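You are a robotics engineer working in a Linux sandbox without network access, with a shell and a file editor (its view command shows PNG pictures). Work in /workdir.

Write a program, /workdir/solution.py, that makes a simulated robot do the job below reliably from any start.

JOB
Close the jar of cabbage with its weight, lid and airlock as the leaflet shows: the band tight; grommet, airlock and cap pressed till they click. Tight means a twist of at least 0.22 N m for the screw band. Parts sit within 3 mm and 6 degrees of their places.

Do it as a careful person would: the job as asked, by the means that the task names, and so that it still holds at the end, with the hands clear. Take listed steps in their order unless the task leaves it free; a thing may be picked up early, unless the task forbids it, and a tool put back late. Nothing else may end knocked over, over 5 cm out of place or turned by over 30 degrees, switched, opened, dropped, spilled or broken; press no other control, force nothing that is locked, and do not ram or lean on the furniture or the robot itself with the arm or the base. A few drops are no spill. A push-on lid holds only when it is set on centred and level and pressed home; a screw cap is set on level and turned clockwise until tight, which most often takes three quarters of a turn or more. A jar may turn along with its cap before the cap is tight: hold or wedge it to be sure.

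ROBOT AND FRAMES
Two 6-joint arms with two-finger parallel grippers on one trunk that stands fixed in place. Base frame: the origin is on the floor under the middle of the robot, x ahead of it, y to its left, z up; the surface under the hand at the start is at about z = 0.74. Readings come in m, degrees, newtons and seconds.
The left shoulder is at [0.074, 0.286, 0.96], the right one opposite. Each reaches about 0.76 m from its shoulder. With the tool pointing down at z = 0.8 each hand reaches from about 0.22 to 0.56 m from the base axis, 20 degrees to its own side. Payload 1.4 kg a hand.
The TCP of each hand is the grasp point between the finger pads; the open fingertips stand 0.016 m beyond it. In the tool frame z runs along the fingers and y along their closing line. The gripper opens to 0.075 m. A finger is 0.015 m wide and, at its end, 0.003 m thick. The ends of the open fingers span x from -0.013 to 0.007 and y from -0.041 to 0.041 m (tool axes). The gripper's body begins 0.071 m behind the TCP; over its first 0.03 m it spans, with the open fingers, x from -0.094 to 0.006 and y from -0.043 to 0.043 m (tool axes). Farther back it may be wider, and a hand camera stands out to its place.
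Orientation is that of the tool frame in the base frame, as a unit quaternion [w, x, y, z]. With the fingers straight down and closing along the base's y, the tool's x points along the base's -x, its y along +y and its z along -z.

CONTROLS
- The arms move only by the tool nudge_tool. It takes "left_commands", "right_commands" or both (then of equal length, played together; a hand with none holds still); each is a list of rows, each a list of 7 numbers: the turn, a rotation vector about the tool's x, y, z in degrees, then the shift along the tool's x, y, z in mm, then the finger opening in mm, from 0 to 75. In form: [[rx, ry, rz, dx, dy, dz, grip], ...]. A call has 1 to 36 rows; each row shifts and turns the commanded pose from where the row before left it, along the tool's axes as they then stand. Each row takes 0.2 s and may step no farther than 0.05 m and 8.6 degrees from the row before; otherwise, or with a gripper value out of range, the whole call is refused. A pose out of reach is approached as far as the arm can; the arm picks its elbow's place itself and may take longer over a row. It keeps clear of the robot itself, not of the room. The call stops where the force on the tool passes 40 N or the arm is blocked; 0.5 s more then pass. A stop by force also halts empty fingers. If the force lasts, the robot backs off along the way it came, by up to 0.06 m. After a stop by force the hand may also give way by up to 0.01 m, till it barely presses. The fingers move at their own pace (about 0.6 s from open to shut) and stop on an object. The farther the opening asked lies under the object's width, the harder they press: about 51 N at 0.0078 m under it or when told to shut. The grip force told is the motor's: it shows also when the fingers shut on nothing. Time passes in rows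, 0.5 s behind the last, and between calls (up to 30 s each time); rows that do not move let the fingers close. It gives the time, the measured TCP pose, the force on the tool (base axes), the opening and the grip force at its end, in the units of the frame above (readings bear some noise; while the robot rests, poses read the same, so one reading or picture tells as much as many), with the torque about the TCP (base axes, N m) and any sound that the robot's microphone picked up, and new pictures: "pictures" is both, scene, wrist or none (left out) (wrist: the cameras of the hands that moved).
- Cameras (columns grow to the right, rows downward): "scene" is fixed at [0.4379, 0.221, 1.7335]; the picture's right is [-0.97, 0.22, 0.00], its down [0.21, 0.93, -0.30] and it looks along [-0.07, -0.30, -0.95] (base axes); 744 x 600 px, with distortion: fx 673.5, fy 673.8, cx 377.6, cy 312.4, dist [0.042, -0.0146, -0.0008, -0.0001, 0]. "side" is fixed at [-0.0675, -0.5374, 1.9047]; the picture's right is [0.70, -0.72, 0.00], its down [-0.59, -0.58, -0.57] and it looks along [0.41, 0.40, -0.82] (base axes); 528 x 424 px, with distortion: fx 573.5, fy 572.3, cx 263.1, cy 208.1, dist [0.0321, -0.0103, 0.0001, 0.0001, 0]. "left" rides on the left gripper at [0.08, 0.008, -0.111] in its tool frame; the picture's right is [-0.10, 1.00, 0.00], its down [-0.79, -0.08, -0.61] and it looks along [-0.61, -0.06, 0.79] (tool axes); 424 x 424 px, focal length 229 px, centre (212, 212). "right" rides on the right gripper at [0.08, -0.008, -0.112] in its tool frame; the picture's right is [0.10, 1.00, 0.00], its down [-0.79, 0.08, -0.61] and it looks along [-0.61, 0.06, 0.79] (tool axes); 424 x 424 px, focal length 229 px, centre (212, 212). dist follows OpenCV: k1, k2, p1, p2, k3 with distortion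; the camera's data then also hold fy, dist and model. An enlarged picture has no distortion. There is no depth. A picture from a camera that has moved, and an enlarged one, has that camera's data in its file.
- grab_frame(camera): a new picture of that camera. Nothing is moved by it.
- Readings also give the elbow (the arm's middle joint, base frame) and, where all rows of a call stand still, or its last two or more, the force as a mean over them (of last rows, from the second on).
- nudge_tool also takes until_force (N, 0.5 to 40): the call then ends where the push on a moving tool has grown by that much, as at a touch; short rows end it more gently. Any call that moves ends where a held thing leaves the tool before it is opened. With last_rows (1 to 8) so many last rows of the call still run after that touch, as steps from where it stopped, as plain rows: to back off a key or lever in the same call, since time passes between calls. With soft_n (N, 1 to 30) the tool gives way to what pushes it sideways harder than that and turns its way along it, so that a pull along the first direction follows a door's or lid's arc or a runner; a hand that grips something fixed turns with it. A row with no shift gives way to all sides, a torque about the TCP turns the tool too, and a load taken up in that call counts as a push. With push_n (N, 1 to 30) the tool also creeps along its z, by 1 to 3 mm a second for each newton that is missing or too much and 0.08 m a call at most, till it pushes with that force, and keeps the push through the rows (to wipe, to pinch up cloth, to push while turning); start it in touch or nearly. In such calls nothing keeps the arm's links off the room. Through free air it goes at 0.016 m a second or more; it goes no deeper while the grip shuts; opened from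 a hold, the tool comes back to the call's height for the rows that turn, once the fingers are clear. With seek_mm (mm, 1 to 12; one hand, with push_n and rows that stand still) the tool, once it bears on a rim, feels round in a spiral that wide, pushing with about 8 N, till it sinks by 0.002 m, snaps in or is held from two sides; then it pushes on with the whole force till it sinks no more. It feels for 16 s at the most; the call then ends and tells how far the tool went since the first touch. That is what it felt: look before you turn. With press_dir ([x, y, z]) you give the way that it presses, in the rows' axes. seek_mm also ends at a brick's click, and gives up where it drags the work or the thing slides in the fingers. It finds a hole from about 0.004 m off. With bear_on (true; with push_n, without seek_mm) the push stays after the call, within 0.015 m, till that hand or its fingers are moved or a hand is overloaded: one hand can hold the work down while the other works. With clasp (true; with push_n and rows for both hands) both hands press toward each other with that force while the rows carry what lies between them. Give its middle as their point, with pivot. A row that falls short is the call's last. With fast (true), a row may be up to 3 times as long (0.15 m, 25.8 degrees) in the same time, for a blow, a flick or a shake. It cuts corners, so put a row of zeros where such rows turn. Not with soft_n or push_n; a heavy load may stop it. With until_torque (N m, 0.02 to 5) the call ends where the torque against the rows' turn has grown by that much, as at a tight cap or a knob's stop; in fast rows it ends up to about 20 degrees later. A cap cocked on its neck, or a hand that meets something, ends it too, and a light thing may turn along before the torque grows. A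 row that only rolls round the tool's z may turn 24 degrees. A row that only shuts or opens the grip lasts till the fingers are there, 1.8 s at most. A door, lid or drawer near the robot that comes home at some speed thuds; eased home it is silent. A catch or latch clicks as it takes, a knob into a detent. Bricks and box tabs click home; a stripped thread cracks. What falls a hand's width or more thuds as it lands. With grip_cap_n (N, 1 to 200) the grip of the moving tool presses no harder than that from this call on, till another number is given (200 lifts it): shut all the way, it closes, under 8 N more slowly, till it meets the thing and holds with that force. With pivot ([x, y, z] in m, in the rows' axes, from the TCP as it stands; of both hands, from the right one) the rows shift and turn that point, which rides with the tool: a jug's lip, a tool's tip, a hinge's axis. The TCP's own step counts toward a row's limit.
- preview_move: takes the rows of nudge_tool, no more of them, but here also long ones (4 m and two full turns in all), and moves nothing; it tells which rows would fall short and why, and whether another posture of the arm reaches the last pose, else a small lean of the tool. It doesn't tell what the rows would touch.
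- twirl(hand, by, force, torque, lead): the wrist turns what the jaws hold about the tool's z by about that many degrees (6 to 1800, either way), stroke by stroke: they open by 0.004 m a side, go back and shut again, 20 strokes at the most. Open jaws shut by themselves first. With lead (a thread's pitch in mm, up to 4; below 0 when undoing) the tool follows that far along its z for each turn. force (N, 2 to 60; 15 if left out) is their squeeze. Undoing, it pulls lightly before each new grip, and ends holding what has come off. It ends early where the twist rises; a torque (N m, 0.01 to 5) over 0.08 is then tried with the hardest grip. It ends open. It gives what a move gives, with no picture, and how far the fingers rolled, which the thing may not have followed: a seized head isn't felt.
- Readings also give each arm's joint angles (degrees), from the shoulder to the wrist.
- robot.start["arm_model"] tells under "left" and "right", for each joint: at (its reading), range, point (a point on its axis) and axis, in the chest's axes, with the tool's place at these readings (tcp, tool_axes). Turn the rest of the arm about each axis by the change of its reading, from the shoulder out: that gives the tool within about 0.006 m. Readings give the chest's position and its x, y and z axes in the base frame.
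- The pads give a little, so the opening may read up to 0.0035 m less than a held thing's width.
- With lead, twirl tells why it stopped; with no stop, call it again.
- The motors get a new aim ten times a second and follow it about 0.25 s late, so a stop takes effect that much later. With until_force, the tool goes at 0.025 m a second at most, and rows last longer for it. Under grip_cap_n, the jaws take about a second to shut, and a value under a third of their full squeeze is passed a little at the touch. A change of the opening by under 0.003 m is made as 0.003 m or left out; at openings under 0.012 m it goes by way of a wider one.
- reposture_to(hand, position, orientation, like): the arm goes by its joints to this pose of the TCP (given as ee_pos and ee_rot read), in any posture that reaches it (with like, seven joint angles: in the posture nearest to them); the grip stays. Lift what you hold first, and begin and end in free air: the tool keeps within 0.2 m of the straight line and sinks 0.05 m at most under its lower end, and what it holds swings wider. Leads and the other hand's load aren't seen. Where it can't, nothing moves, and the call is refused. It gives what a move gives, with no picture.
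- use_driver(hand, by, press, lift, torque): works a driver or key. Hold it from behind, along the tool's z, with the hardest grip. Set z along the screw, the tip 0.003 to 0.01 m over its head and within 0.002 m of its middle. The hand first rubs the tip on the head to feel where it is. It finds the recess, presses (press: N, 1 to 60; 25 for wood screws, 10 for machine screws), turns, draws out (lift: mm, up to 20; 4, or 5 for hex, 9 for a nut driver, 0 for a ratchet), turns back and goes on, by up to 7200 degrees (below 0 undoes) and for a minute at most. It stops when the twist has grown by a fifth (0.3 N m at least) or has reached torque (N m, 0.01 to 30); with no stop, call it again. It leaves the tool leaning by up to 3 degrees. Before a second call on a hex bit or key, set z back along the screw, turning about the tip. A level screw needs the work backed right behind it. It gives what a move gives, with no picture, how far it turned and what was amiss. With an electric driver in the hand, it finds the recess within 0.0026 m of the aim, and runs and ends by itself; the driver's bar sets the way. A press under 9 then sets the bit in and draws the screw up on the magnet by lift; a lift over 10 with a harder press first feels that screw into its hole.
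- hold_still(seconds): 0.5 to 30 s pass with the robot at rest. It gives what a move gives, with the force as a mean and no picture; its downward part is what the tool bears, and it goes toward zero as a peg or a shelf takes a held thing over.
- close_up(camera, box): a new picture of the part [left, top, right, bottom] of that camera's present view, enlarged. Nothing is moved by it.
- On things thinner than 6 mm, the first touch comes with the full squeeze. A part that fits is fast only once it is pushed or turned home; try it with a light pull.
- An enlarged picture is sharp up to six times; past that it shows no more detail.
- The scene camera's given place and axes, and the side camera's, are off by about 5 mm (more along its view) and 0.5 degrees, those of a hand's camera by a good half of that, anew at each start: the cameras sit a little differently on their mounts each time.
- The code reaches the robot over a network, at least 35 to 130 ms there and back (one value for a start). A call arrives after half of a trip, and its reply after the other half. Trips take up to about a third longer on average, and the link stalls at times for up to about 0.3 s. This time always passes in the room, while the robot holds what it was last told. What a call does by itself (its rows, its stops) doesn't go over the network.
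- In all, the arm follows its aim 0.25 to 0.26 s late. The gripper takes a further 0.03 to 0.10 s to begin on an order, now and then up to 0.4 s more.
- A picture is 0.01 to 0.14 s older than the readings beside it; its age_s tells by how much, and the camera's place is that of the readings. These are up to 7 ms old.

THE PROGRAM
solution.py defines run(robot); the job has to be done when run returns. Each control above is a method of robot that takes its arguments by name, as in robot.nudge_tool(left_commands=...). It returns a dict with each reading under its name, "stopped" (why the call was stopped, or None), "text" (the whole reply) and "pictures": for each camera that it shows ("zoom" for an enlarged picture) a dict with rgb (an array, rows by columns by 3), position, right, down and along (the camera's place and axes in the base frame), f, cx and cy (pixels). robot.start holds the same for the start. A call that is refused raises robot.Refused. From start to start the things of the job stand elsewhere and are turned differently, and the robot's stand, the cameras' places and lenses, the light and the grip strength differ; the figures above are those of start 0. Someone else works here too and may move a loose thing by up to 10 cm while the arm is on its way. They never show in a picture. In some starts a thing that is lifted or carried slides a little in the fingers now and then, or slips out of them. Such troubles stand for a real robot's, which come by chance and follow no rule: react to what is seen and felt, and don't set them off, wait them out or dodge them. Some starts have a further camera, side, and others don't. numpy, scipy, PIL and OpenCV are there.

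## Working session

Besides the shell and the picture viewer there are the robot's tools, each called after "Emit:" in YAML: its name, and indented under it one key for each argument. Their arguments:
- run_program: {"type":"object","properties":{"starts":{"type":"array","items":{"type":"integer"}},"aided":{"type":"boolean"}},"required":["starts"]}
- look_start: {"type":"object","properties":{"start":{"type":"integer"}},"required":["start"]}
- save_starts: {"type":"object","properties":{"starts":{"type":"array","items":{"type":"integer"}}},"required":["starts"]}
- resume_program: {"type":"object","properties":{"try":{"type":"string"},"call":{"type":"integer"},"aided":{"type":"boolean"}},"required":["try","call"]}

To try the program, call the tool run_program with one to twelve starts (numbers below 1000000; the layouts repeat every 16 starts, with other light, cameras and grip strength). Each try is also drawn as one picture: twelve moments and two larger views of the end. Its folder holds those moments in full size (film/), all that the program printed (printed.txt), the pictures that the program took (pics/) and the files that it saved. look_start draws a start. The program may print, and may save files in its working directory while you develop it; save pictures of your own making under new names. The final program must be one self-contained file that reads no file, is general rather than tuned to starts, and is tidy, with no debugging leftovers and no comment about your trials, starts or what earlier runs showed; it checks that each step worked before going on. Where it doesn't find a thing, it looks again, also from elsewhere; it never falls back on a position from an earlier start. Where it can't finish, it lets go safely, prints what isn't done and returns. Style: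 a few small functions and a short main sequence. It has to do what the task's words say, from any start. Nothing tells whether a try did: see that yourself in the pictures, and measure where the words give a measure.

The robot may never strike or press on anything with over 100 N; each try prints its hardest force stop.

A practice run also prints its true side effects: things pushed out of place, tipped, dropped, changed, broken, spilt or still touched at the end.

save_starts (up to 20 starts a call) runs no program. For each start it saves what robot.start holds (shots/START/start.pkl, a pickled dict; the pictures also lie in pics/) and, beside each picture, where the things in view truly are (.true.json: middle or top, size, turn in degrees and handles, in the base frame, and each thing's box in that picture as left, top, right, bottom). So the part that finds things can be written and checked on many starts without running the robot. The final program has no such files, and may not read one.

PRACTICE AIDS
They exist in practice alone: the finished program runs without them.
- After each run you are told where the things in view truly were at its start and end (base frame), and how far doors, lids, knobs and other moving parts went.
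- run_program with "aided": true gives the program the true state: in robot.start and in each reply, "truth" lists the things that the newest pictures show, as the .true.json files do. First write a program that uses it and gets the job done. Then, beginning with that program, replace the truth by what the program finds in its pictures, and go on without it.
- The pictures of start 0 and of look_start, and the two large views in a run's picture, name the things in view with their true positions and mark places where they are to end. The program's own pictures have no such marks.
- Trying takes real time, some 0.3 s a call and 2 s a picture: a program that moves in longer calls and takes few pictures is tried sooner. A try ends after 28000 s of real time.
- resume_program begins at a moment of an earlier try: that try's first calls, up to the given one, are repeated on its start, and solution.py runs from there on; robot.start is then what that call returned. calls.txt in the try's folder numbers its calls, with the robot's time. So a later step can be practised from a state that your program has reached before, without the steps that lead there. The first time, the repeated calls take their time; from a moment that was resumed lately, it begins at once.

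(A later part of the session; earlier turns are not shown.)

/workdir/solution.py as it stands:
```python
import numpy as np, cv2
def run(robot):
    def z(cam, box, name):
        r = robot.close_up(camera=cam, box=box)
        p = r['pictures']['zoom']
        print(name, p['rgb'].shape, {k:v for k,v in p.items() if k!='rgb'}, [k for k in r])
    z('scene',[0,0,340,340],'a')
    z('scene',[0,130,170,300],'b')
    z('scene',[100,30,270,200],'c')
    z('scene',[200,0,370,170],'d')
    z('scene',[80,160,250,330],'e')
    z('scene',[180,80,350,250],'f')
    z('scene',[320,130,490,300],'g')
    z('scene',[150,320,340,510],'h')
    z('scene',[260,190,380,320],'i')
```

Emit:
run_program:
  starts: [13]
  aided: true

```text
start 13: the program ran to its end; ended at 1 s after 9 calls; force stops 0; side effects: none; picture: runs/002_start13/film.png
truly, at the start (base frame, m): fermenting jar middle [0.568, -0.128, 0.821], turned -14.0 degrees; clay weight middle [0.61, 0.067, 0.768], turned 160.0 degrees; sealing ring middle [0.54, 0.174, 0.762], turned 158.0 degrees; pierced lid middle [0.468, 0.041, 0.766], turned 166.0 degrees; float bell middle [0.562, -0.24, 0.774], turned 83.0 degrees; screw band middle [0.438, 0.148, 0.768], turned 118.0 degrees; rubber grommet middle [0.497, -0.275, 0.758], turned -88.0 degrees; airlock body middle [0.593, -0.445, 0.757], turned -167.0 degrees; airlock cap middle [0.512, -0.328, 0.764], turned -137.0 degrees; airlock board middle [0.534, -0.309, 0.749], turned -88.0 degrees
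truly, at the end (base frame, m): fermenting jar middle [0.568, -0.128, 0.821], turned -14.0 degrees; clay weight middle [0.61, 0.067, 0.768], turned 160.0 degrees; sealing ring middle [0.54, 0.174, 0.762], turned 158.0 degrees; pierced lid middle [0.468, 0.041, 0.766], turned 166.0 degrees; float bell middle [0.562, -0.24, 0.774], turned 83.0 degrees; screw band middle [0.438, 0.148, 0.768], turned 118.0 degrees; rubber grommet middle [0.497, -0.275, 0.758], turned -88.0 degrees; airlock body middle [0.593, -0.445, 0.757], turned -167.0 degrees; airlock cap middle [0.512, -0.328, 0.764], turned -137.0 degrees; airlock board middle [0.534, -0.309, 0.749], turned -88.0 degrees
2, 'age_s': 0.111} ['stopped', 'text', '3.56 times; it has an f, cx and cy of its own', 'truth', 'pictures']
c (603, 744, 3) {'position': array([0.2199, 0.2141, 1.838 ]), 'right': array([-0.805 , -0.5933,  0.    ]), 'down': array([-0.5527,  0.75  , -0.3634]), 'along': array([ 0.2156, -0.2926, -0.9316]), 'f': 2923.2, 'cx': 1055.4, 'cy': 1001.1, 'age_s': 0.111} ['stopped', 'text', '3.57 times; it has an f, cx and cy of its own', 'truth', 'pictures']
d (603, 744, 3) {'position': array([0.2199, 0.2141, 1.838 ]), 'right': array([-0.805 , -0.5933,  0.    ]), 'down': array([-0.5527,  0.75  , -0.3634]), 'along': array([ 0.2156, -0.2926, -0.9316]), 'f': 2933.3, 'cx': 702.2, 'cy': 1110.6, 'age_s': 0.122} ['stopped', 'text', '3.58 times; it has an f, cx and cy of its own', 'truth', 'pictures']
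e (603, 744, 3) {'position': array([0.2199, 0.2141, 1.838 ]), 'right': array([-0.805 , -0.5933,  0.    ]), 'down': array([-0.5527,  0.75  , -0.3634]), 'along': array([ 0.2156, -0.2926, -0.9316]), 'f': 2913.2, 'cx': 1124.6, 'cy': 540.1, 'age_s': 0.122} ['stopped', 'text', '3.56 times; it has an f, cx and cy of its own', 'truth', 'pictures']
f (603, 744, 3) {'position': array([0.2199, 0.2141, 1.838 ]), 'right': array([-0.805 , -0.5933,  0.    ]), 'down': array([-0.5527,  0.75  , -0.3634]), 'along': array([ 0.2156, -0.2926, -0.9316]), 'f': 2917.6, 'cx': 771.8, 'cy': 824.1, 'age_s': 0.099} ['stopped', 'text', '3.56 times; it has an f, cx and cy of its own', 'truth', 'pictures']
g (603, 744, 3) {'position': array([0.2199, 0.2141, 1.838 ]), 'right': array([-0.805 , -0.5933,  0.    ]), 'down': array([-0.5527,  0.75  , -0.3634]), 'along': array([ 0.2156, -0.2926, -0.9316]), 'f': 2914.7, 'cx': 274.5, 'cy': 647.0, 'age_s': 0.123} ['stopped', 'text', '3.56 times; it has an f, cx and cy of its own', 'truth', 'pictures']
h (603, 744, 3) {'position': array([0.2199, 0.2141, 1.838 ]), 'right': array([-0.805 , -0.5933,  0.    ]), 'down': array([-0.5527,  0.75  , -0.3634]), 'along': array([ 0.2156, -0.2926, -0.9316]), 'f': 2605.5, 'cx': 792.3, 'cy': -24.3, 'age_s': 0.124} ['stopped', 'text', '3.18 times; it has an f, cx and cy of its own', 'truth', 'pictures']
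i (603, 744, 3) {'position': array([0.2199, 0.2141, 1.838 ]), 'right': array([-0.805 , -0.5933,  0.    ]), 'down': array([-0.5527,  0.75  , -0.3634]), 'along': array([ 0.2156, -0.2926, -0.9316]), 'f': 3804.5, 'cx': 639.1, 'cy': 567.4, 'age_s': 0.101} ['stopped', 'text', '4.64 times; it has an f, cx and cy of its own', 'truth', 'pictures']
```

```bash
cd /workdir; ls -R runs/002_start13; cat runs/002_start13/calls.txt; head -c 1500 runs/002_start13/printed.txt
```

```text
runs/002_start13:
calls.txt
film
film.png
pics
printed.txt
solution.py

runs/002_start13/film:
00_0s.png
01_0s.png
02_0s.png
03_0s.png
04_0s.png
05_0s.png
06_1s.png
07_1s.png
08_1s.png
09_1s.png
10_1s.png
11_1s.png

runs/002_start13/pics:
000_left.json
000_left.png
000_right.json
000_right.png
000_scene.json
000_scene.png
000_side.json
000_side.png
001_zoom.json
001_zoom.png
002_zoom.json
002_zoom.png
003_zoom.json
003_zoom.png
004_zoom.json
004_zoom.png
005_zoom.json
005_zoom.png
006_zoom.json
006_zoom.png
007_zoom.json
007_zoom.png
008_zoom.json
008_zoom.png
009_zoom.json
009_zoom.png
1 0.1 s close_up
2 0.2 s close_up
3 0.3 s close_up
4 0.4 s close_up
5 0.5 s close_up
6 0.6 s close_up
7 0.7 s close_up
8 0.8 s close_up
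9 0.9 s close_up
a (603, 744, 3) {'position': array([0.2199, 0.2141, 1.838 ]), 'right': array([-0.805 , -0.5933,  0.    ]), 'down': array([-0.5527,  0.75  , -0.3634]), 'along': array([ 0.2156, -0.2926, -0.9316]), 'f': 1462.3, 'cx': 685.2, 'cy': 553.7, 'age_s': 0.11} ['stopped', 'text', '1.79 times; it has an f, cx and cy of its own', 'truth', 'pictures']
b (603, 744, 3) {'position': array([0.2199, 0.2141, 1.838 ]), 'right': array([-0.805 , -0.5933,  0.    ]), 'down': array([-0.5527,  0.75  , -0.3634]), 'along': array([ 0.2156, -0.2926, -0.9316]), 'f': 2918.9, 'cx': 1367.8, 'cy': 646.2, 'age_s': 0.111} ['stopped', 'text', '3.56 times; it has an f, cx and cy of its own', 'truth', 'pictures']
c (603, 744, 3) {'position': array([0.2199, 0.2141, 1.838 ]), 'right': array([-0.805 , -0.5933,  0.    ]), 'down': array([-0.5527,  0.75  , -0.3634]), 'along': array([ 0.2156, -0.2926, -0.9316]), 'f': 2923.2, 'cx': 1055.4, 'cy': 1001.1, 'age_s': 0.111} ['stopped', 'text', '3.57 times; it has an f, cx and cy of its own', 'truth', 'pictures']
d (603, 744, 3) {'position': array([0.2199, 0.2141, 1.838 ]), 'right': array([-0.805 , -0.5933,  0.    ]), 'down': array([-0.5527,  0.75  , -0.3634]), 'along': array([ 0.2156, -0.2926, -0.9316]), 'f': 2933.3, 'cx': 702.2, 'cy': 1110.6, 'age_s': 0.122} ['stopped', 'text', '3.58 times; it has an f, cx and cy of its own', 'truth', 'pictures']
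e (603, 744, 3) {'position': array([0.2199, 0.2141, 1.838 ]), 'right': array([-0.805 , -0.5933,  0.    ]), 'down': array([-0.5527,  0
```

View /workdir/runs/002_start13/pics/001_zoom.png

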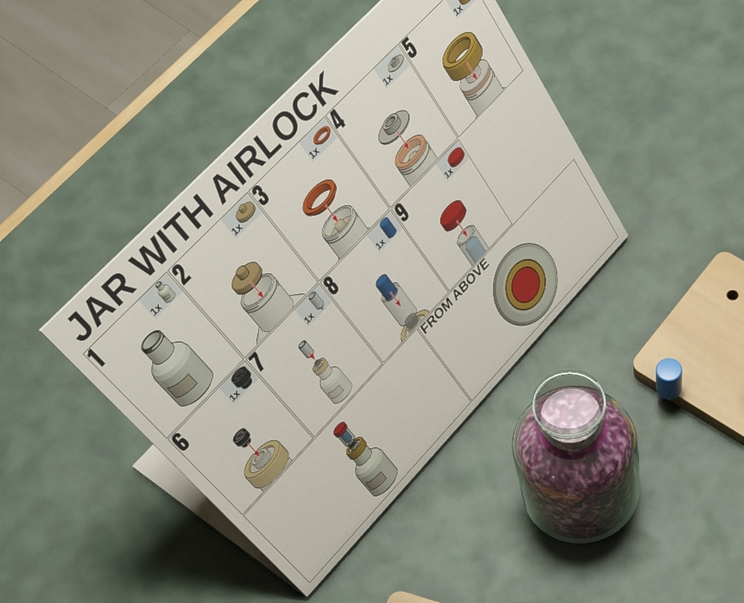

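```bash
cd /workdir; python3 -c "
from PIL import Image
W=Image.new('RGB',(744*2,603*2))
for k,i in enumerate([2,3,4,5]):
    W.paste(Image.open(f'runs/002_start13/pics/00{i}_zoom.png').rotate(-35,Image.BICUBIC),((k%2)*744,(k//2)*603))
W.save('/tmp/a.png')
W=Image.new('RGB',(744*2,603*2))
for k,i in enumerate([6,7,8,9]):
    W.paste(Image.open(f'runs/002_start13/pics/00{i}_zoom.png'),((k%2)*744,(k//2)*603))
W.save('/tmp/b.png')
"
```

```text
(no output)
```

View /tmp/a.png

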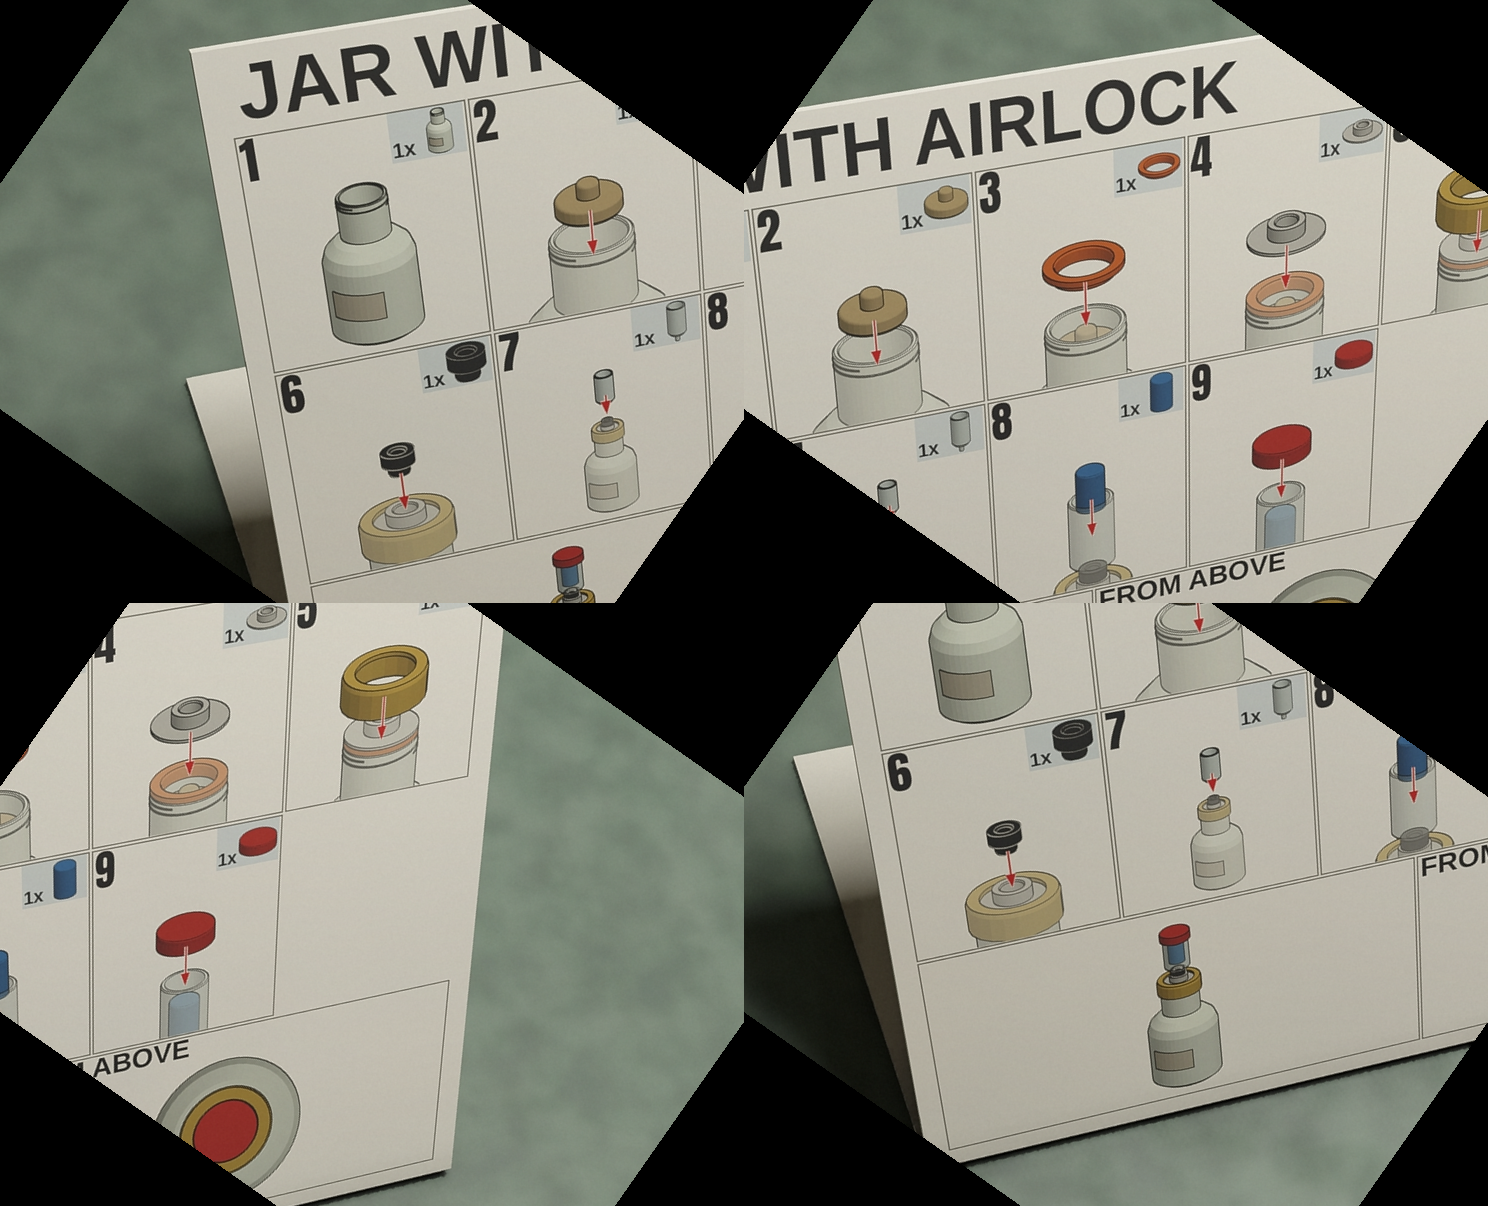

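View /tmp/b.png

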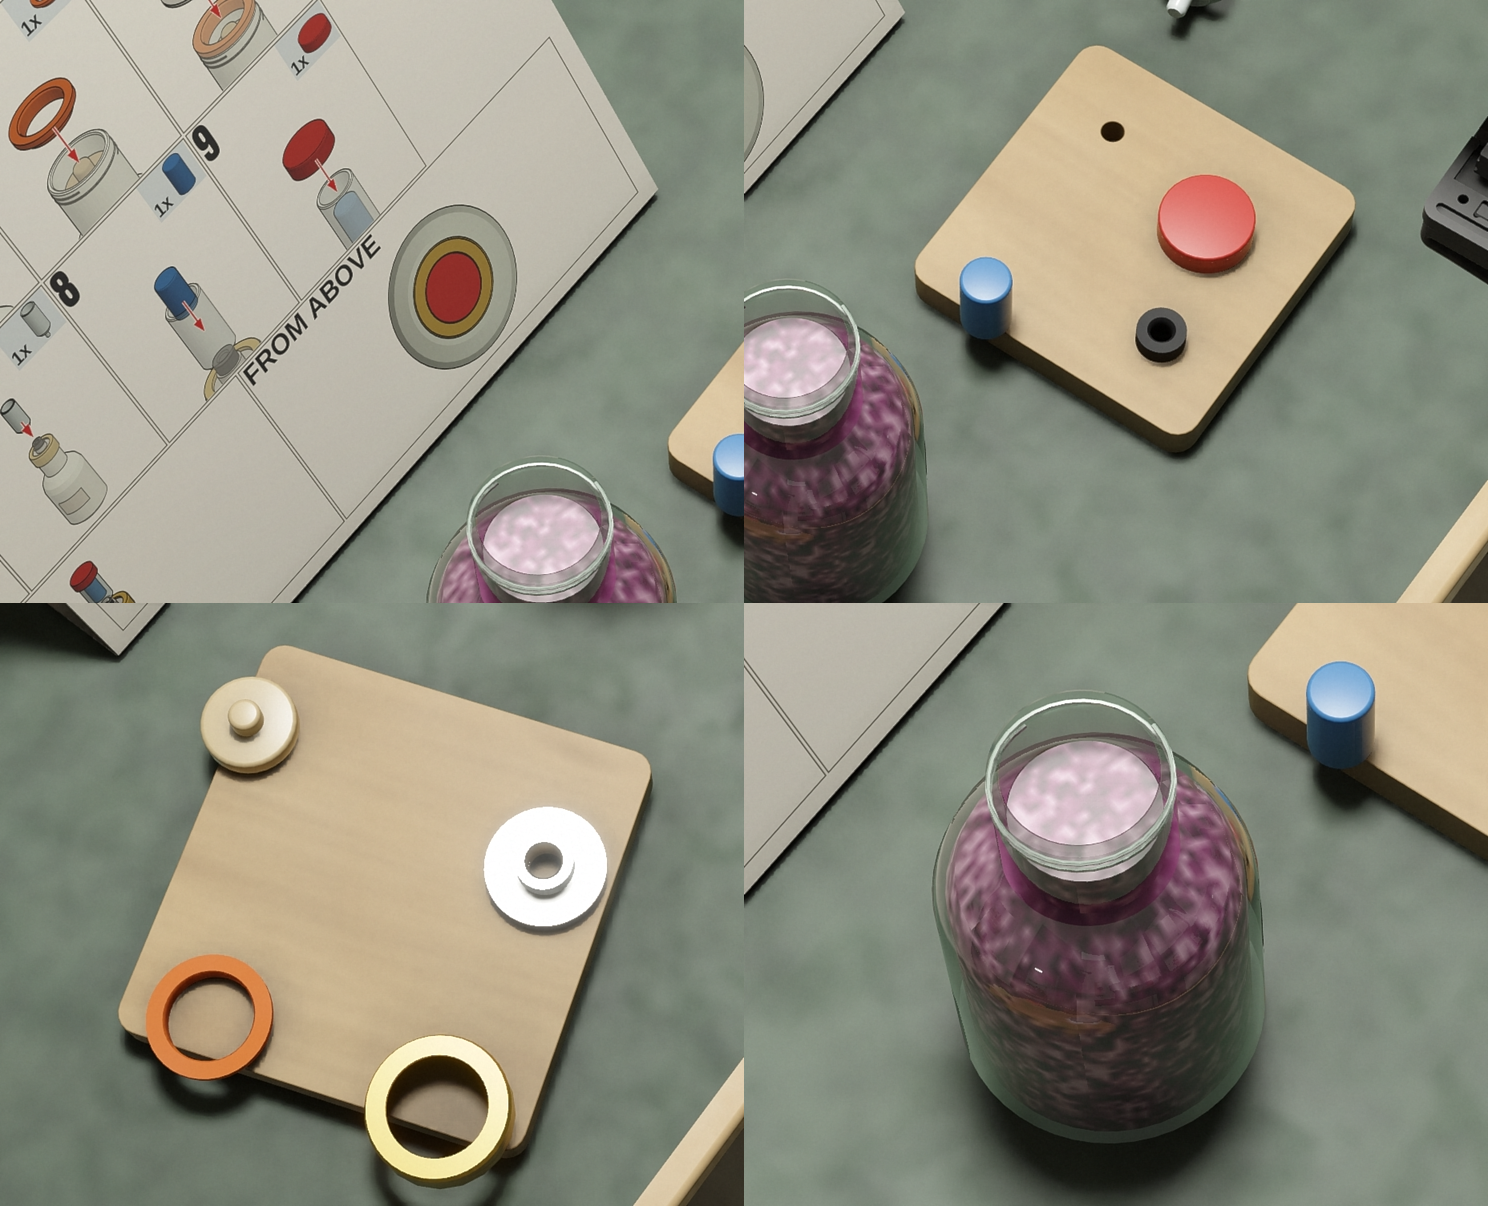

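Emit:
save_starts:
  starts: [16,17,18,19,20,21,22,23,24,25,26,27,28,29,30,31]

```text
shots/16: start.pkl, pics/000_scene.true.json, pics/000_right.true.json, pics/000_left.true.json, pics/000_side.true.json
shots/17: start.pkl, pics/000_scene.true.json, pics/000_right.true.json, pics/000_left.true.json, pics/000_side.true.json
shots/18: start.pkl, pics/000_scene.true.json, pics/000_right.true.json, pics/000_left.true.json, pics/000_side.true.json
shots/19: start.pkl, pics/000_scene.true.json, pics/000_right.true.json, pics/000_left.true.json, pics/000_side.true.json
shots/20: start.pkl, pics/000_scene.true.json, pics/000_right.true.json, pics/000_left.true.json, pics/000_side.true.json
shots/21: start.pkl, pics/000_scene.true.json, pics/000_right.true.json, pics/000_left.true.json, pics/000_side.true.json
shots/22: start.pkl, pics/000_scene.true.json, pics/000_right.true.json, pics/000_left.true.json, pics/000_side.true.json
shots/23: start.pkl, pics/000_scene.true.json, pics/000_right.true.json, pics/000_left.true.json, pics/000_side.true.json
shots/24: start.pkl, pics/000_scene.true.json, pics/000_right.true.json, pics/000_left.true.json, pics/000_side.true.json
shots/25: start.pkl, pics/000_scene.true.json, pics/000_right.true.json, pics/000_left.true.json, pics/000_side.true.json
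shots/26: start.pkl, pics/000_scene.true.json, pics/000_right.true.json, pics/000_left.true.json, pics/000_side.true.json
shots/27: start.pkl, pics/000_scene.true.json, pics/000_right.true.json, pics/000_left.true.json, pics/000_side.true.json
shots/28: start.pkl, pics/000_scene.true.json, pics/000_right.true.json, pics/000_left.true.json, pics/000_side.true.json
shots/29: start.pkl, pics/000_scene.true.json, pics/000_right.true.json, pics/000_left.true.json, pics/000_side.true.json
shots/30: start.pkl, pics/000_scene.true.json, pics/000_right.true.json, pics/000_left.true.json, pics/000_side.true.json
shots/31: start.pkl, pics/000_scene.true.json, pics/000_right.true.json, pics/000_left.true.json, pics/000_side.true.json
```

```bash
cd /workdir; python3 -c "
import json,glob,pickle,numpy as np
def T(i):
    D={}
    for f in glob.glob(f'shots/{i}/pics/*.true.json'):
        for t in json.load(open(f))['things']: D[t['name']]=t
    return D
for i in range(16):
    a,b=T(i),T(i+16)
    print(i,[(n,a[n]['centre'],b[n]['centre'],a[n]['tilt'],b[n]['tilt']) for n in a if n in b and (np.abs(np.subtract(a[n]['centre'],b[n]['centre'])).max()>0.002 or abs(a[n]['tilt']-b[n]['tilt'])>2)])
for i in range(32):
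    s=pickle.load(open(f'shots/{i}/start.pkl','rb'))
    p=s['pictures']
    print(i,list(p),p['scene']['position'],p['scene']['f'],s['left_ee_pos'],s['right_ee_pos'],s['chest position'],p['left']['f'])
"; which gcc g++ cc; python3 -c "import mujoco" ; pip list 2>/dev/null
```

```text
0 []
1 []
2 []
3 []
4 []
5 []
6 []
7 []
8 []
9 []
10 []
11 []
12 []
13 []
14 []
15 []
0 ['scene', 'right', 'left', 'side'] [0.4379 0.221  1.7335] 673.5 [0.2696, 0.0459, 1.0148] [0.3107, -0.2442, 1.0136] [0.0001, -0.0001, 0.9599] 228.8
1 ['scene', 'right', 'left', 'side'] [0.2643 0.388  1.7623] 821.7 [0.2851, 0.4289, 1.0114] [0.2923, -0.1594, 1.0139] [-0.0, 0.0001, 0.9601] 228.8
2 ['scene', 'right', 'left', 'side'] [ 0.6618 -0.1113  1.7478] 820.3 [0.2703, 0.0438, 1.0137] [0.3106, -0.2397, 1.0122] [0.0, 0.0, 0.9601] 228.8
3 ['scene', 'right', 'left', 'side'] [0.4379 0.2603 1.7412] 681.4 [0.2633, 0.0685, 1.0137] [0.304, -0.2512, 1.0138] [-0.0001, -0.0, 0.96] 228.8
4 ['scene', 'right', 'left', 'side'] [0.1627 0.1182 1.7987] 711.6 [0.2966, 0.4057, 1.0115] [0.3096, -0.2449, 1.0139] [-0.0001, 0.0, 0.9601] 228.8
5 ['scene', 'right', 'left', 'side'] [0.131  0.191  1.7072] 760.7 [0.3029, 0.3002, 1.0125] [0.276, -0.188, 1.0129] [0.0, -0.0, 0.9599] 228.8
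6 ['scene', 'right', 'left', 'side'] [0.5412 0.087  1.7782] 584.0 [0.3057, 0.2998, 1.0143] [0.3172, -0.2704, 1.014] [-0.0, -0.0001, 0.9598] 228.8
7 ['scene', 'right', 'left', 'side'] [0.6182 0.0489 1.7955] 787.2 [0.3064, 0.1307, 1.0144] [0.2526, -0.1012, 1.0143] [-0.0, -0.0, 0.96] 228.8
8 ['scene', 'right', 'left', 'side'] [0.2768 0.1121 1.8068] 711.9 [0.285, 0.4288, 1.0109] [0.3147, -0.2393, 1.0138] [-0.0, -0.0001, 0.96] 228.8
9 ['scene', 'right', 'left', 'side'] [0.5479 0.2129 1.7798] 706.4 [0.2688, 0.0519, 1.0143] [0.31, -0.2407, 1.0135] [0.0003, 0.0001, 0.96] 228.8
10 ['scene', 'right', 'left', 'side'] [0.1417 0.2128 1.7137] 798.6 [0.2608, 0.0817, 1.0138] [0.2915, -0.1602, 1.0137] [0.0001, -0.0, 0.9601] 228.8
11 ['scene', 'right', 'left', 'side'] [0.0333 0.2851 2.1357] 821.7 [0.2871, 0.1702, 1.0138] [0.2743, -0.4462, 1.0104] [0.0, 0.0001, 0.9602] 228.8
12 ['scene', 'right', 'left', 'side'] [0.189  0.1924 1.8353] 679.5 [0.2824, 0.4304, 1.0114] [0.237, -0.4914, 1.0128] [0.0002, 0.0, 0.9601] 228.8
13 ['scene', 'right', 'left', 'side'] [0.2199 0.2141 1.838 ] 819.1 [0.3002, 0.4028, 1.0111] [0.2842, -0.2731, 1.0135] [-0.0001, 0.0001, 0.9602] 228.8
14 ['scene', 'right', 'left', 'side'] [0.2306 0.1603 1.7932] 740.1 [0.2737, 0.0285, 1.0142] [0.2243, -0.4998, 1.0122] [-0.0001, 0.0001, 0.9601] 228.8
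15 ['scene', 'right', 'left', 'side'] [ 0.0752 -0.0665  1.8022] 657.8 [0.3032, 0.3004, 1.0123] [0.3101, -0.242, 1.0127] [-0.0001, -0.0002, 0.96] 228.8
16 ['scene', 'right', 'left', 'side'] [ 0.7008 -0.0536  1.7143] 724.2 [0.2704, 0.0424, 1.0149] [0.299, -0.2576, 1.0137] [0.0001, -0.0001, 0.9602] 228.8
17 ['scene', 'right', 'left', 'side'] [0.1404 0.4045 2.1074] 821.7 [0.2862, 0.4297, 1.0111] [0.2853, -0.1711, 1.0138] [-0.0001, 0.0002, 0.9602] 228.8
18 ['scene', 'right', 'left', 'side'] [0.4959 0.0262 1.7867] 689.6 [0.2723, 0.0296, 1.0136] [0.3072, -0.2441, 1.0124] [0.0001, -0.0001, 0.9601] 228.8
19 ['scene', 'right', 'left', 'side'] [ 6.2860e-01 -1.0000e-04  1.8012e+00] 805.9 [0.3028, 0.3, 1.014] [0.327, -0.2887, 1.0137] [-0.0, 0.0002, 0.96] 228.8
20 ['scene', 'right', 'left', 'side'] [0.1359 0.1064 1.734 ] 772.5 [0.3057, 0.2999, 1.0135] [0.3199, -0.2313, 1.0137] [-0.0002, -0.0002, 0.96] 228.8
21 ['scene', 'right', 'left', 'side'] [ 4.9440e-01 -4.0000e-04  1.7402e+00] 685.7 [0.2712, 0.0372, 1.0135] [0.2902, -0.2687, 1.0127] [-0.0001, -0.0001, 0.96] 228.8
22 ['scene', 'right', 'left', 'side'] [0.442  0.1716 1.8346] 662.9 [0.2972, 0.4077, 1.0132] [0.3007, -0.2545, 1.0137] [0.0002, -0.0002, 0.9599] 228.8
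23 ['scene', 'right', 'left', 'side'] [0.5513 0.1348 1.8079] 703.5 [0.2467, 0.1152, 1.0333] [0.2549, -0.101, 1.0133] [0.0001, -0.0001, 0.9598] 228.8
24 ['scene', 'right', 'left', 'side'] [0.2298 0.1269 1.7963] 743.4 [0.2841, 0.4283, 1.0114] [0.3187, -0.2335, 1.0138] [0.0001, -0.0001, 0.96] 228.8
25 ['scene', 'right', 'left', 'side'] [0.0859 0.1077 1.8011] 722.5 [0.3054, 0.3005, 1.0133] [0.2797, -0.2754, 1.0134] [-0.0001, -0.0001, 0.9599] 228.8
26 ['scene', 'right', 'left', 'side'] [ 0.5854 -0.0894  1.7456] 707.1 [0.301, 0.1415, 1.0141] [0.2893, -0.1637, 1.0134] [-0.0002, 0.0001, 0.9599] 228.8
27 ['scene', 'right', 'left', 'side'] [0.4925 0.205  1.8619] 681.2 [0.2966, 0.1536, 1.0139] [0.2737, -0.4454, 1.0107] [-0.0001, 0.0001, 0.9599] 228.8
28 ['scene', 'right', 'left', 'side'] [ 0.1697 -0.0794  1.8552] 585.5 [0.2828, 0.4303, 1.0109] [0.2378, -0.4911, 1.012] [0.0, -0.0, 0.9598] 228.8
29 ['scene', 'right', 'left', 'side'] [ 0.1105 -0.4459  2.1072] 821.7 [0.3061, 0.2982, 1.0133] [0.2883, -0.269, 1.0136] [0.0001, 0.0001, 0.96] 228.8
30 ['scene', 'right', 'left', 'side'] [0.3521 0.1111 1.7743] 672.3 [0.2622, 0.0781, 1.014] [0.3207, -0.2283, 1.0139] [0.0, -0.0001, 0.96] 228.8
31 ['scene', 'right', 'left', 'side'] [ 0.6095 -0.0476  1.7798] 671.1 [0.2691, 0.0368, 1.014] [0.309, -0.2434, 1.0127] [-0.0, -0.0001, 0.9599] 228.8which: no gcc in (/usr/local/sbin:/usr/local/bin:/usr/sbin:/usr/bin:/sbin:/bin)
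which: no g++ in (/usr/local/sbin:/usr/local/bin:/usr/sbin:/usr/bin:/sbin:/bin)
which: no cc in (/usr/local/sbin:/usr/local/bin:/usr/sbin:/usr/bin:/sbin:/bin)
```

```bash
mkdir -p /workdir/dev; cd /workdir/dev; cat > kin0.py <<'E'
import numpy as np, pickle
from scipy.spatial.transform import Rotation as Ro
np.set_printoptions(precision=4,suppress=True,linewidth=160)
class K:
    def __init__(s,start,side):
        m=start['arm_model'][side]; i=[0,1,3,4,5,6]
        s.at=np.radians(np.array(m['at'])[i]); s.rng=np.radians(np.array(m['range'])[i])
        s.p=np.array(m['point'])[i]+start['chest position']; s.ax=np.array(m['axis'])[i]; s.ax/=np.linalg.norm(s.ax,axis=1)[:,None]
        s.T=np.eye(4); s.T[:3,:3]=Ro.from_matrix(np.array(m['tool_axes']).T).as_matrix(); s.T[:3,3]=np.array(m['tcp'])+start['chest position']
    def fk(s,q,full=False):
        M=np.eye(4); P=[];A=[]
        for p,a,d in zip(s.p,s.ax,q-s.at):
            P.append(M[:3,:3]@p+M[:3,3]);A.append(M[:3,:3]@a)
            E=np.eye(4);E[:3,:3]=Ro.from_rotvec(a*d).as_matrix();E[:3,3]=p-E[:3,:3]@p
            M=M@E
        return (M@s.T,np.array(P),np.array(A)) if full else M@s.T
if __name__=='__main__':
  for n in (0,5,12):
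    st=pickle.load(open(f'/workdir/shots/{n}/start.pkl','rb'))
    for side in ('left','right'):
        k=K(st,side)
        T,P,A=k.fk(np.radians([0,0,90,0,90,0]),True)
        print(side);print(T);print(np.c_[P,A])
E
python3 kin0.py
```

```text
left
[[-0.0001 -0.0001  1.      0.5653]
 [ 0.      1.      0.0001  0.2998]
 [-1.      0.     -0.0001  1.2399]
 [ 0.      0.      0.      1.    ]]
[[ 0.0601  0.2999  0.919   0.      0.     -1.    ]
 [ 0.0801  0.2999  0.9599 -0.      1.      0.    ]
 [ 0.0801  0.2998  1.2239 -0.      1.     -0.    ]
 [ 0.325   0.2999  1.2839 -0.      1.      0.    ]
 [ 0.3991  0.2999  1.3235  0.0001  0.      1.    ]
 [ 0.4343  0.2999  1.284  -1.     -0.0001  0.0001]]
right
[[ 0.0001 -0.0001  1.      0.5655]
 [ 0.      1.      0.0001 -0.3001]
 [-1.      0.      0.0001  1.2399]
 [ 0.      0.      0.      1.    ]]
[[ 0.0601 -0.3001  0.919   0.      0.      1.    ]
 [ 0.0801 -0.3     0.9599 -0.      1.      0.    ]
 [ 0.0801 -0.3001  1.224  -0.      1.     -0.    ]
 [ 0.3252 -0.3001  1.2839 -0.      1.      0.    ]
 [ 0.3992 -0.3001  1.3234  0.0001  0.     -1.    ]
 [ 0.4345 -0.3     1.2838  1.      0.0001  0.    ]]
left
[[ 0.      0.0001  1.      0.5653]
 [ 0.      1.     -0.0001  0.3   ]
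 [-1.      0.      0.      1.24  ]
 [ 0.      0.      0.      1.    ]]
[[ 0.06    0.3     0.919   0.      0.     -1.    ]
 [ 0.08    0.3     0.9599 -0.      1.      0.    ]
 [ 0.08    0.3     1.2239 -0.      1.     -0.    ]
 [ 0.325   0.3     1.2839 -0.      1.     -0.    ]
 [ 0.399   0.3     1.3235 -0.0001 -0.      1.    ]
 [ 0.4343  0.3     1.2839 -1.      0.0001 -0.    ]]
right
[[ 0.0001 -0.0001  1.      0.5653]
 [-0.      1.      0.0001 -0.3   ]
 [-1.     -0.      0.0001  1.2399]
 [ 0.      0.      0.      1.    ]]
[[ 0.06   -0.3     0.919   0.      0.      1.    ]
 [ 0.08   -0.2999  0.9599 -0.      1.      0.    ]
 [ 0.08   -0.3     1.2239 -0.      1.     -0.    ]
 [ 0.325  -0.3     1.2839 -0.      1.     -0.    ]
 [ 0.399  -0.3     1.3234  0.      0.     -1.    ]
 [ 0.4343 -0.3     1.284   1.      0.0001  0.0001]]
left
[[ 0.0001  0.0001  1.      0.5656]
 [ 0.      1.     -0.0001  0.3   ]
 [-1.      0.      0.0001  1.2401]
 [ 0.      0.      0.      1.    ]]
[[ 0.0602  0.3     0.9192  0.      0.     -1.    ]
 [ 0.0802  0.3     0.9601  0.      1.      0.    ]
 [ 0.0803  0.3     1.2241  0.      1.      0.    ]
 [ 0.3253  0.3     1.2841  0.      1.     -0.    ]
 [ 0.3992  0.3     1.3236 -0.0001  0.      1.    ]
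 [ 0.4346  0.3001  1.284  -1.      0.     -0.0001]]
right
[[-0.0002 -0.0001  1.      0.5654]
 [-0.0001  1.      0.0001 -0.3   ]
 [-1.     -0.0001 -0.0002  1.24  ]
 [ 0.      0.      0.      1.    ]]
[[ 0.0602 -0.3     0.9192  0.      0.      1.    ]
 [ 0.0802 -0.3     0.9601  0.0001  1.      0.    ]
 [ 0.0802 -0.3     1.224   0.0001  1.      0.    ]
 [ 0.3252 -0.3     1.284   0.0001  1.     -0.    ]
 [ 0.3991 -0.3     1.3235 -0.0002  0.     -1.    ]
 [ 0.4344 -0.3001  1.284   1.      0.0001 -0.0002]]
```

```bash
cd /workdir/dev; cat > base0.py <<'E'
import numpy as np, cv2, pickle, time
from scipy.spatial.transform import Rotation as Ro
np.set_printoptions(precision=4,suppress=True,linewidth=160)
UP=np.array([0,0,1.])
def unit(v): v=np.asarray(v,float); return v/np.linalg.norm(v,axis=-1,keepdims=True)
def frame(R,p):
    T=np.eye(4);T[:3,:3]=R;T[:3,3]=p;return T
def rot(v): return Ro.from_rotvec(v).as_matrix()
def toolR(az,lean=0,roll=0):
    R=rot([0,0,np.radians(az)])@rot([0,-np.radians(lean),0])@np.diag([-1.,1,-1])
    return R@rot([0,0,np.radians(roll)])
def pose(r,side):
    w,x,y,z=r[side+'_ee_rot']
    return frame(Ro.from_quat([x,y,z,w]).as_matrix(),r[side+'_ee_pos'])
LOG=[]
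class Bot:
    def __init__(s,robot):
        s.r=robot; s.last=robot.start; s.cmd={k:pose(s.last,k) for k in('left','right')}; s.grip={'left':75,'right':75}
    def rows(s,side,T,grip,step=0.04,ang=7):
        A=s.cmd[side]; rv=Ro.from_matrix(A[:3,:3].T@T[:3,:3]).as_rotvec(); d=T[:3,3]-A[:3,3]
        n=int(max(1,np.ceil(np.linalg.norm(d)/step),np.ceil(np.degrees(np.linalg.norm(rv))/ang)))
        out=[];P=A
        for i in range(1,n+1):
            Q=frame(A[:3,:3]@rot(rv*i/n),A[:3,3]+d*i/n)
            D=np.linalg.inv(P)@Q
            out.append([*np.degrees(Ro.from_matrix(D[:3,:3]).as_rotvec()),*(D[:3,3]*1000),grip]);P=Q
        return [[float(v) for v in r] for r in out]
    def go(s,side,T,grip=None,step=0.04,**kw):
        if grip is not None: s.grip[side]=grip
        rows=s.rows(side,T,s.grip[side],step)
        t=time.time()
        for i in range(0,len(rows),36):
            s.last=s.r.nudge_tool(**{side+'_commands':rows[i:i+36]},**kw)
        s.cmd[side]=T
        M=pose(s.last,side)
        print('go',side,T[:3,3],'err mm',(M[:3,3]-T[:3,3])*1000,'deg',np.degrees(Ro.from_matrix(M[:3,:3]@T[:3,:3].T).as_rotvec()),'F',s.last[side+'_force'],s.last['stopped'],'q',s.last[side+'_joint angles'],'t',s.last['clock'],round(time.time()-t,2))
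        return s.last
    def pic(s,cam,box=None,tag=''):
        t=time.time()
        r=s.r.close_up(camera=cam,box=[int(v) for v in box]) if box is not None else s.r.grab_frame(camera=cam)
        p=r['pictures']['zoom' if box is not None else cam]
        LOG.append(dict(cam=cam,box=box,tag=tag,pic=p,truth=r.get('truth'),state={k:v for k,v in s.last.items() if k not in('pictures','text','truth')}))
        print('pic',len(LOG)-1,cam,box,tag,p['rgb'].shape,p['f'],round(time.time()-t,2))
        return p
def project(p,X):
    d=np.asarray(X)-p['position']; z=d@p['along']
    return np.stack([p['cx']+p['f']*(d@p['right'])/z,p['cy']+p['f']*(d@p['down'])/z],-1)
def around(p,X,r):
    u=project(p,X); h=p['f']*r/((np.asarray(X)-p['position'])@p['along'])
    H,W=p['rgb'].shape[:2]
    return [max(0,u[0]-h),max(0,u[1]-h),min(W,u[0]+h),min(H,u[1]+h)]
def dump(): pickle.dump(LOG,open('log.pkl','wb'))
E
cat base0.py > ../solution.py; cat >> ../solution.py <<'E'
def run(robot):
    import os; print(os.getcwd(), os.path.exists('/workdir/dev'))
    b=Bot(robot)
    print(robot.start['truth'])
    # right hand shown to the left camera and scene camera
    r=b.go('left',frame(toolR(-60,30),[0.36,0.2,1.05]))
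    print(r['text'])
    b.go('right',frame(toolR(30,0),[0.36,-0.15,1.0]))
    p=b.pic('left',tag='other')
    b.go('left',frame(toolR(-70,50),[0.30,0.08,1.12]))
    p=b.pic('left',tag='other')
    b.pic('left',around(p,[0.33,-0.17,1.1],0.16),tag='other')
    b.go('left',frame(toolR(0,0),[0.33,0.35,1.0]))
    b.go('right',frame(toolR(30,80,90),[0.45,-0.1,1.1]))
    s=b.pic('scene');b.pic('scene',around(s,[0.38,-0.14,1.1],0.16))
    s=b.pic('side');b.pic('side',around(s,[0.38,-0.14,1.1],0.16))
    b.go('right',frame(toolR(30,80,0),[0.45,-0.1,1.1]))
    s=b.pic('scene');b.pic('scene',around(s,[0.38,-0.14,1.1],0.16))
    b.pic('right')
    b.pic('right',[112,112,312,312])
    b.go('right',b.cmd['right'],grip=30)
    b.go('right',b.cmd['right'])
    b.pic('right',[112,112,312,312])
    b.pic('scene',around(s,[0.42,-0.12,1.1],0.08))
    b.go('right',b.cmd['right'],grip=0)
    b.pic('right',[162,162,262,262])
    b.pic('right',[192,192,232,232])
    dump()
E
```

```text
(no output)
```

Emit:
run_program:
  starts: [0]
  aided: true

```text
start 0: the program ran to its end; ended at 20 s after 24 calls; force stops 0; side effects: none; picture: runs/004_start0/film.png
truly, at the start (base frame, m): fermenting jar middle [0.416, -0.057, 0.821], turned -108.0 degrees; clay weight middle [0.484, 0.08, 0.768], turned -101.0 degrees; sealing ring middle [0.527, 0.19, 0.762], turned 180.0 degrees; pierced lid middle [0.34, 0.094, 0.761], turned 22.0 degrees; float bell middle [0.511, -0.32, 0.756], turned -43.0 degrees; screw band middle [0.383, 0.229, 0.763], turned -133.0 degrees; rubber grommet middle [0.512, -0.262, 0.748], turned -57.0 degrees; airlock body middle [0.459, -0.158, 0.757], turned 87.0 degrees; airlock cap middle [0.352, -0.287, 0.758], turned -79.0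 degrees; airlock board middle [0.43, -0.26, 0.749], turned -90.0 degrees; lid board middle [0.448, 0.134, 0.749], turned -101.0 degrees
truly, at the end (base frame, m): fermenting jar middle [0.416, -0.057, 0.821], turned -108.0 degrees; clay weight middle [0.484, 0.08, 0.768], turned -101.0 degrees; sealing ring middle [0.527, 0.19, 0.762], turned 180.0 degrees; pierced lid middle [0.34, 0.094, 0.761], turned 22.0 degrees; float bell middle [0.511, -0.32, 0.756], turned -43.0 degrees; screw band middle [0.383, 0.229, 0.763], turned -133.0 degrees; rubber grommet middle [0.512, -0.262, 0.748], turned -57.0 degrees; airlock body middle [0.459, -0.158, 0.757], turned 87.0 degrees; airlock cap middle [0.352, -0.287, 0.758], turned -79.0 degrees; lid board middle [0.448, 0.134, 0.749], turned -101.0 degrees; airlock leaflet middle [0.711, -0.032, 0.873], turned -93.0 degrees; airlock board middle [0.43, -0.26, 0.749], turned -90.0 degrees
 90.0, -2.6] t 4.2 0.87
pic 0 left None other (424, 424, 3) 228.8 0.51
go left [0.3  0.08 1.12] err mm [ 1.  -0.1 -2.8] deg [0.5326 0.3116 0.1198] F [0.7, -0.1, 0.1] None q [31.8, -12.9, 0.0, 94.3, 56.1, 62.0, -27.0] t 5.6 0.76
pic 1 left None other (424, 424, 3) 228.8 0.59
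pic 2 left [np.float64(90.45145475883638), np.float64(113.29354008808971), np.float64(280.65485726327813), np.float64(303.49694259253147)] other (424, 424, 3) 510.5 0.4
go left [0.33 0.35 1.  ] err mm [-0.5 -2.2 -0.7] deg [-0.1146 -0.2292 -0.6875] F [0.2, 0.1, 0.2] None q [-8.7, 9.8, 0.0, 89.6, 80.5, 89.9, -9.4] t 9.1 1.81
go right [ 0.45 -0.1   1.1 ] err mm [ 1.8 -0.1 -0.5] deg [ 0.0135  0.4033 -0.0335] F [2.2, 0.2, 1.8] None q [16.4, -10.9, 0.0, 132.3, -20.9, 76.6, 87.7] t 13.0 2.14
pic 3 scene None  (600, 744, 3) 673.5 0.87
pic 4 scene [np.float64(203.65550069731137), np.float64(16.199975043343443), np.float64(505.2681628088693), np.float64(317.8126371549014)]  (603, 744, 3) 1360.8 0.69
pic 5 side None  (424, 528, 3) 573.5 0.36
pic 6 side [np.float64(187.69897014174052), np.float64(95.741799609897), np.float64(370.88319163190687), np.float64(278.92602110006334)]  (425, 528, 3) 1330.3 0.38
go right [ 0.45 -0.1   1.1 ] err mm [ 0.6 -0.2 -6.4] deg [0.0404 0.7642 0.0098] F [-0.3, 0.1, -1.3] None q [25.4, -12.8, 0.0, 124.7, -11.1, 85.5, -0.4] t 16.6 1.76
pic 7 scene None  (600, 744, 3) 673.5 0.65
pic 8 scene [np.float64(203.65550069731137), np.float64(16.199975043343443), np.float64(505.2681628088693), np.float64(317.8126371549014)]  (603, 744, 3) 1360.8 0.5
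pic 9 right None  (424, 424, 3) 228.8 0.39
pic 10 right [112, 112, 312, 312]  (424, 424, 3) 485.0 0.4
go right [ 0.45 -0.1   1.1 ] err mm [ 0.6 -0.4 -6. ] deg [-0.1293  0.719  -0.1325] F [0.2, 0.2, -0.2] None q [25.4, -12.8, 0.0, 124.7, -11.1, 85.5, -0.6] t 17.9 0.58
go right [ 0.45 -0.1   1.1 ] err mm [ 0.6 -0.4 -6. ] deg [-0.1156  0.7224  0.0234] F [0.3, -0.3, -0.8] None q [25.4, -12.8, 0.0, 124.7, -11.1, 85.5, -0.6] t 18.7 0.46
pic 11 right [112, 112, 312, 312]  (424, 424, 3) 485.0 0.34
pic 12 scene [np.float64(244.9355555709501), np.float64(114.75126198916907), np.float64(397.595878447533), np.float64(267.411584865752)]  (603, 744, 3) 2667.5 0.58
go right [ 0.45 -0.1   1.1 ] err mm [ 0.5 -0.2 -5.8] deg [-0.1156  0.7224  0.0234] F [-0.2, -0.3, -1.0] None q [25.4, -12.8, 0.0, 124.7, -11.1, 85.5, -0.6] t 19.8 0.56
pic 13 right [162, 162, 262, 262]  (424, 424, 3) 970.0 0.37
pic 14 right [192, 192, 232, 232]  (424, 424, 3) 2424.9 0.35
```

```bash
cd /workdir; ls runs/004_start0; cut -c1-700 runs/004_start0/printed.txt | head -36; cat > dev/mont.py <<'E'
import sys,pickle,numpy as np,cv2
def mont(ims,out,cols=3,h=500,labels=None):
    T=[]
    for i,im in enumerate(ims):
        s=h/im.shape[0]; im=cv2.resize(np.ascontiguousarray(im),None,fx=s,fy=s,interpolation=cv2.INTER_AREA if s<1 else cv2.INTER_CUBIC)
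        cv2.putText(im,str(labels[i] if labels else i),(4,16),0,0.5,(255,255,0),1); T.append(im)
    w=max(t.shape[1] for t in T); rows=-(-len(T)//cols)
    M=np.zeros((rows*h,cols*w,3),np.uint8)
    for i,t in enumerate(T): M[i//cols*h:i//cols*h+t.shape[0],i%cols*w:i%cols*w+t.shape[1]]=t[:h]
    cv2.imwrite(out,M[...,::-1])
if __name__=='__main__':
    L=pickle.load(open(sys.argv[1]+'/log.pkl','rb')); idx=eval(sys.argv[2]); idx=list(idx)
    mont([L[i]['pic']['rgb'] for i in idx],'/tmp/m.png',int(sys.argv[3]) if len(sys.argv)>3 else 3,int(sys.argv[4]) if len(sys.argv)>4 else 500,[f"{i} {L[i]['tag']}" for i in idx])
E
python3 dev/mont.py runs/004_start0 "[1,2,4,6,8,12,9,11,13]" 3 480
```

```text
calls.txt
film
film.png
log.pkl
pics
printed.txt
solution.py
/workdir/runs/004_start0 True
[{'name': 'fermenting jar', 'centre': [0.416, -0.057, 0.821], 'size': [0.096, 0.096, 0.162], 'yaw': -108.0, 'tilt': 0, 'foot_top_z': [0.74, 0.902]}, {'name': 'clay weight', 'centre': [0.484, 0.08, 0.768], 'size': [0.042, 0.042, 0.021], 'yaw': -101.0, 'tilt': 0, 'foot_top_z': [0.758, 0.779]}, {'name': 'sealing ring', 'centre': [0.527, 0.19, 0.762], 'size': [0.052, 0.052, 0.009], 'yaw': 180.0, 'tilt': 0, 'foot_top_z': [0.758, 0.767]}, {'name': 'pierced lid', 'centre': [0.34, 0.094, 0.761], 'size': [0.052, 0.052, 0.016], 'yaw': 22.0, 'tilt': 46, 'foot_top_z': [0.731, 0.791]}, {'name': 'float bell', 'centre': [0.511, -0.32, 0.756], 'size': [0.022, 0.022, 0.032], 'yaw': -43.0, 'tilt': 0, 'foot_to
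go left [0.36 0.2  1.05] err mm [ 0.6  0.2 -3.5] deg [0.5316 0.7252 0.3112] F [0.4, -0.6, -0.6] None q [12.6, -1.0, 0.0, 91.4, 69.0, 68.9, -43.1] t 2.6 1.44
clock: 2.6
left_ee_pos: [0.3606, 0.2002, 1.0465]
left_ee_rot: [0.217, 0.481, 0.84, -0.128]
left_force: [0.4, -0.6, -0.6]
left_ft_torque: [0.01, -0.02, 0.03]
left_width: 0.075
left_grip_force: 0.1
left_joint angles: [12.6, -1.0, 0.0, 91.4, 69.0, 68.9, -43.1]
left_elbow: [0.0748, 0.2971, 1.2239]
right_ee_pos: [0.3108, -0.2444, 1.0137]
right_ee_rot: [0.001, 0.002, 1.0, -0.002]
right_force: [-0.7, -0.1, 0.1]
right_ft_torque: [0.0, 0.0, 0.0]
right_width: 0.075
right_grip_force: 0.0
right_joint angles: [10.8, 6.4, 0.0, 90.1, 83.4, 90.2, 10.9]
right_elbow: [0.1089, -0.291, 1.2219]
left joints allow a turn about the tool's z of: [70.0, -170.0]
chest position: [0.0001, -0.0001, 0.9599]
chest axes: [[1.0, 0.0, 0.0], [0.0, 1.0, 0.0], [0.0, 0.0, 1.0]]
go right [ 0.36 -0.15  1.  ] err mm [-2.7 -2.   0.6] deg [ 0.0593 -0.2214 -0.5654] F [-2.4, -1.0, -1.4] None q [26.8, 23.7, 0.0, 71.0, 85.1, 90.0, -2.6] t 4.2 0.87
pic 0 left None other (424, 424, 3) 228.8 0.51
go left [0.3  0.08 1.12] err mm [ 1.  -0.1 -2.8] deg [0.5326 0.3116 0.1198] F [0.7, -0.1, 0.1] None q [31.8, -12.9, 0.0, 94.3, 56.1, 62.0, -27.0] t 5.6 0.76
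pic 1 left None other (424, 424, 3) 228.8 0.59
pic 2 left [np.float64(90.45145475883638), np.float64(113.29354008808971), np.float64(280.65485726327813), np.float64(303.49694259253147)] other (424, 424, 3) 510.5 0.4
go left [0.33 0.35 1.  ] err mm [-0.5 -2.2 -0.7] deg [-0.1146 -0.2292 -0.6875] F [0.2, 0.1, 0.2] None q [-8.7, 9.8, 0.0, 89.6, 80.5, 89.9, -9.4] t 9.1 1.81
go right [ 0.45 -0.1   1.1 ] err mm [ 1.8 -0.1 -0.5] deg [ 0.0135  0.4033 -0.0335] F [2.2, 0.2, 1.8] None q [16.4, -10.9, 0.0, 132.3, -20.9, 76.6, 87.7] t 13.0 2.14
pic 3 scene None  (600, 744, 3) 673.5 0.87
pic 4 scene [np.float64(203.65550069731137), np.float64(16.199975043343443), np.float64(505.2681628088693), np.float64(317.8126371549014)]  (603, 744, 3) 1360.8 0.69
pic 5 side None  (424, 528, 3) 573.5 0.36
pic 6 side [np.float64(187.69897014174052), np.float64(95.741799609897), np.float64(370.88319163190687), np.float64(278.92602110006334)]  (425, 528, 3) 1330.3 0.38
go right [ 0.45 -0.1   1.1 ] err mm [ 0.6 -0.2 -6.4] deg [0.0404 0.7642 0.0098] F [-0.3, 0.1, -1.3] None q [25.4, -12.8, 0.0, 124.7, -11.1, 85.5, -0.4] t 16.6 1.76
pic 7 scene None  (600, 744, 3) 673.5 0.65
```

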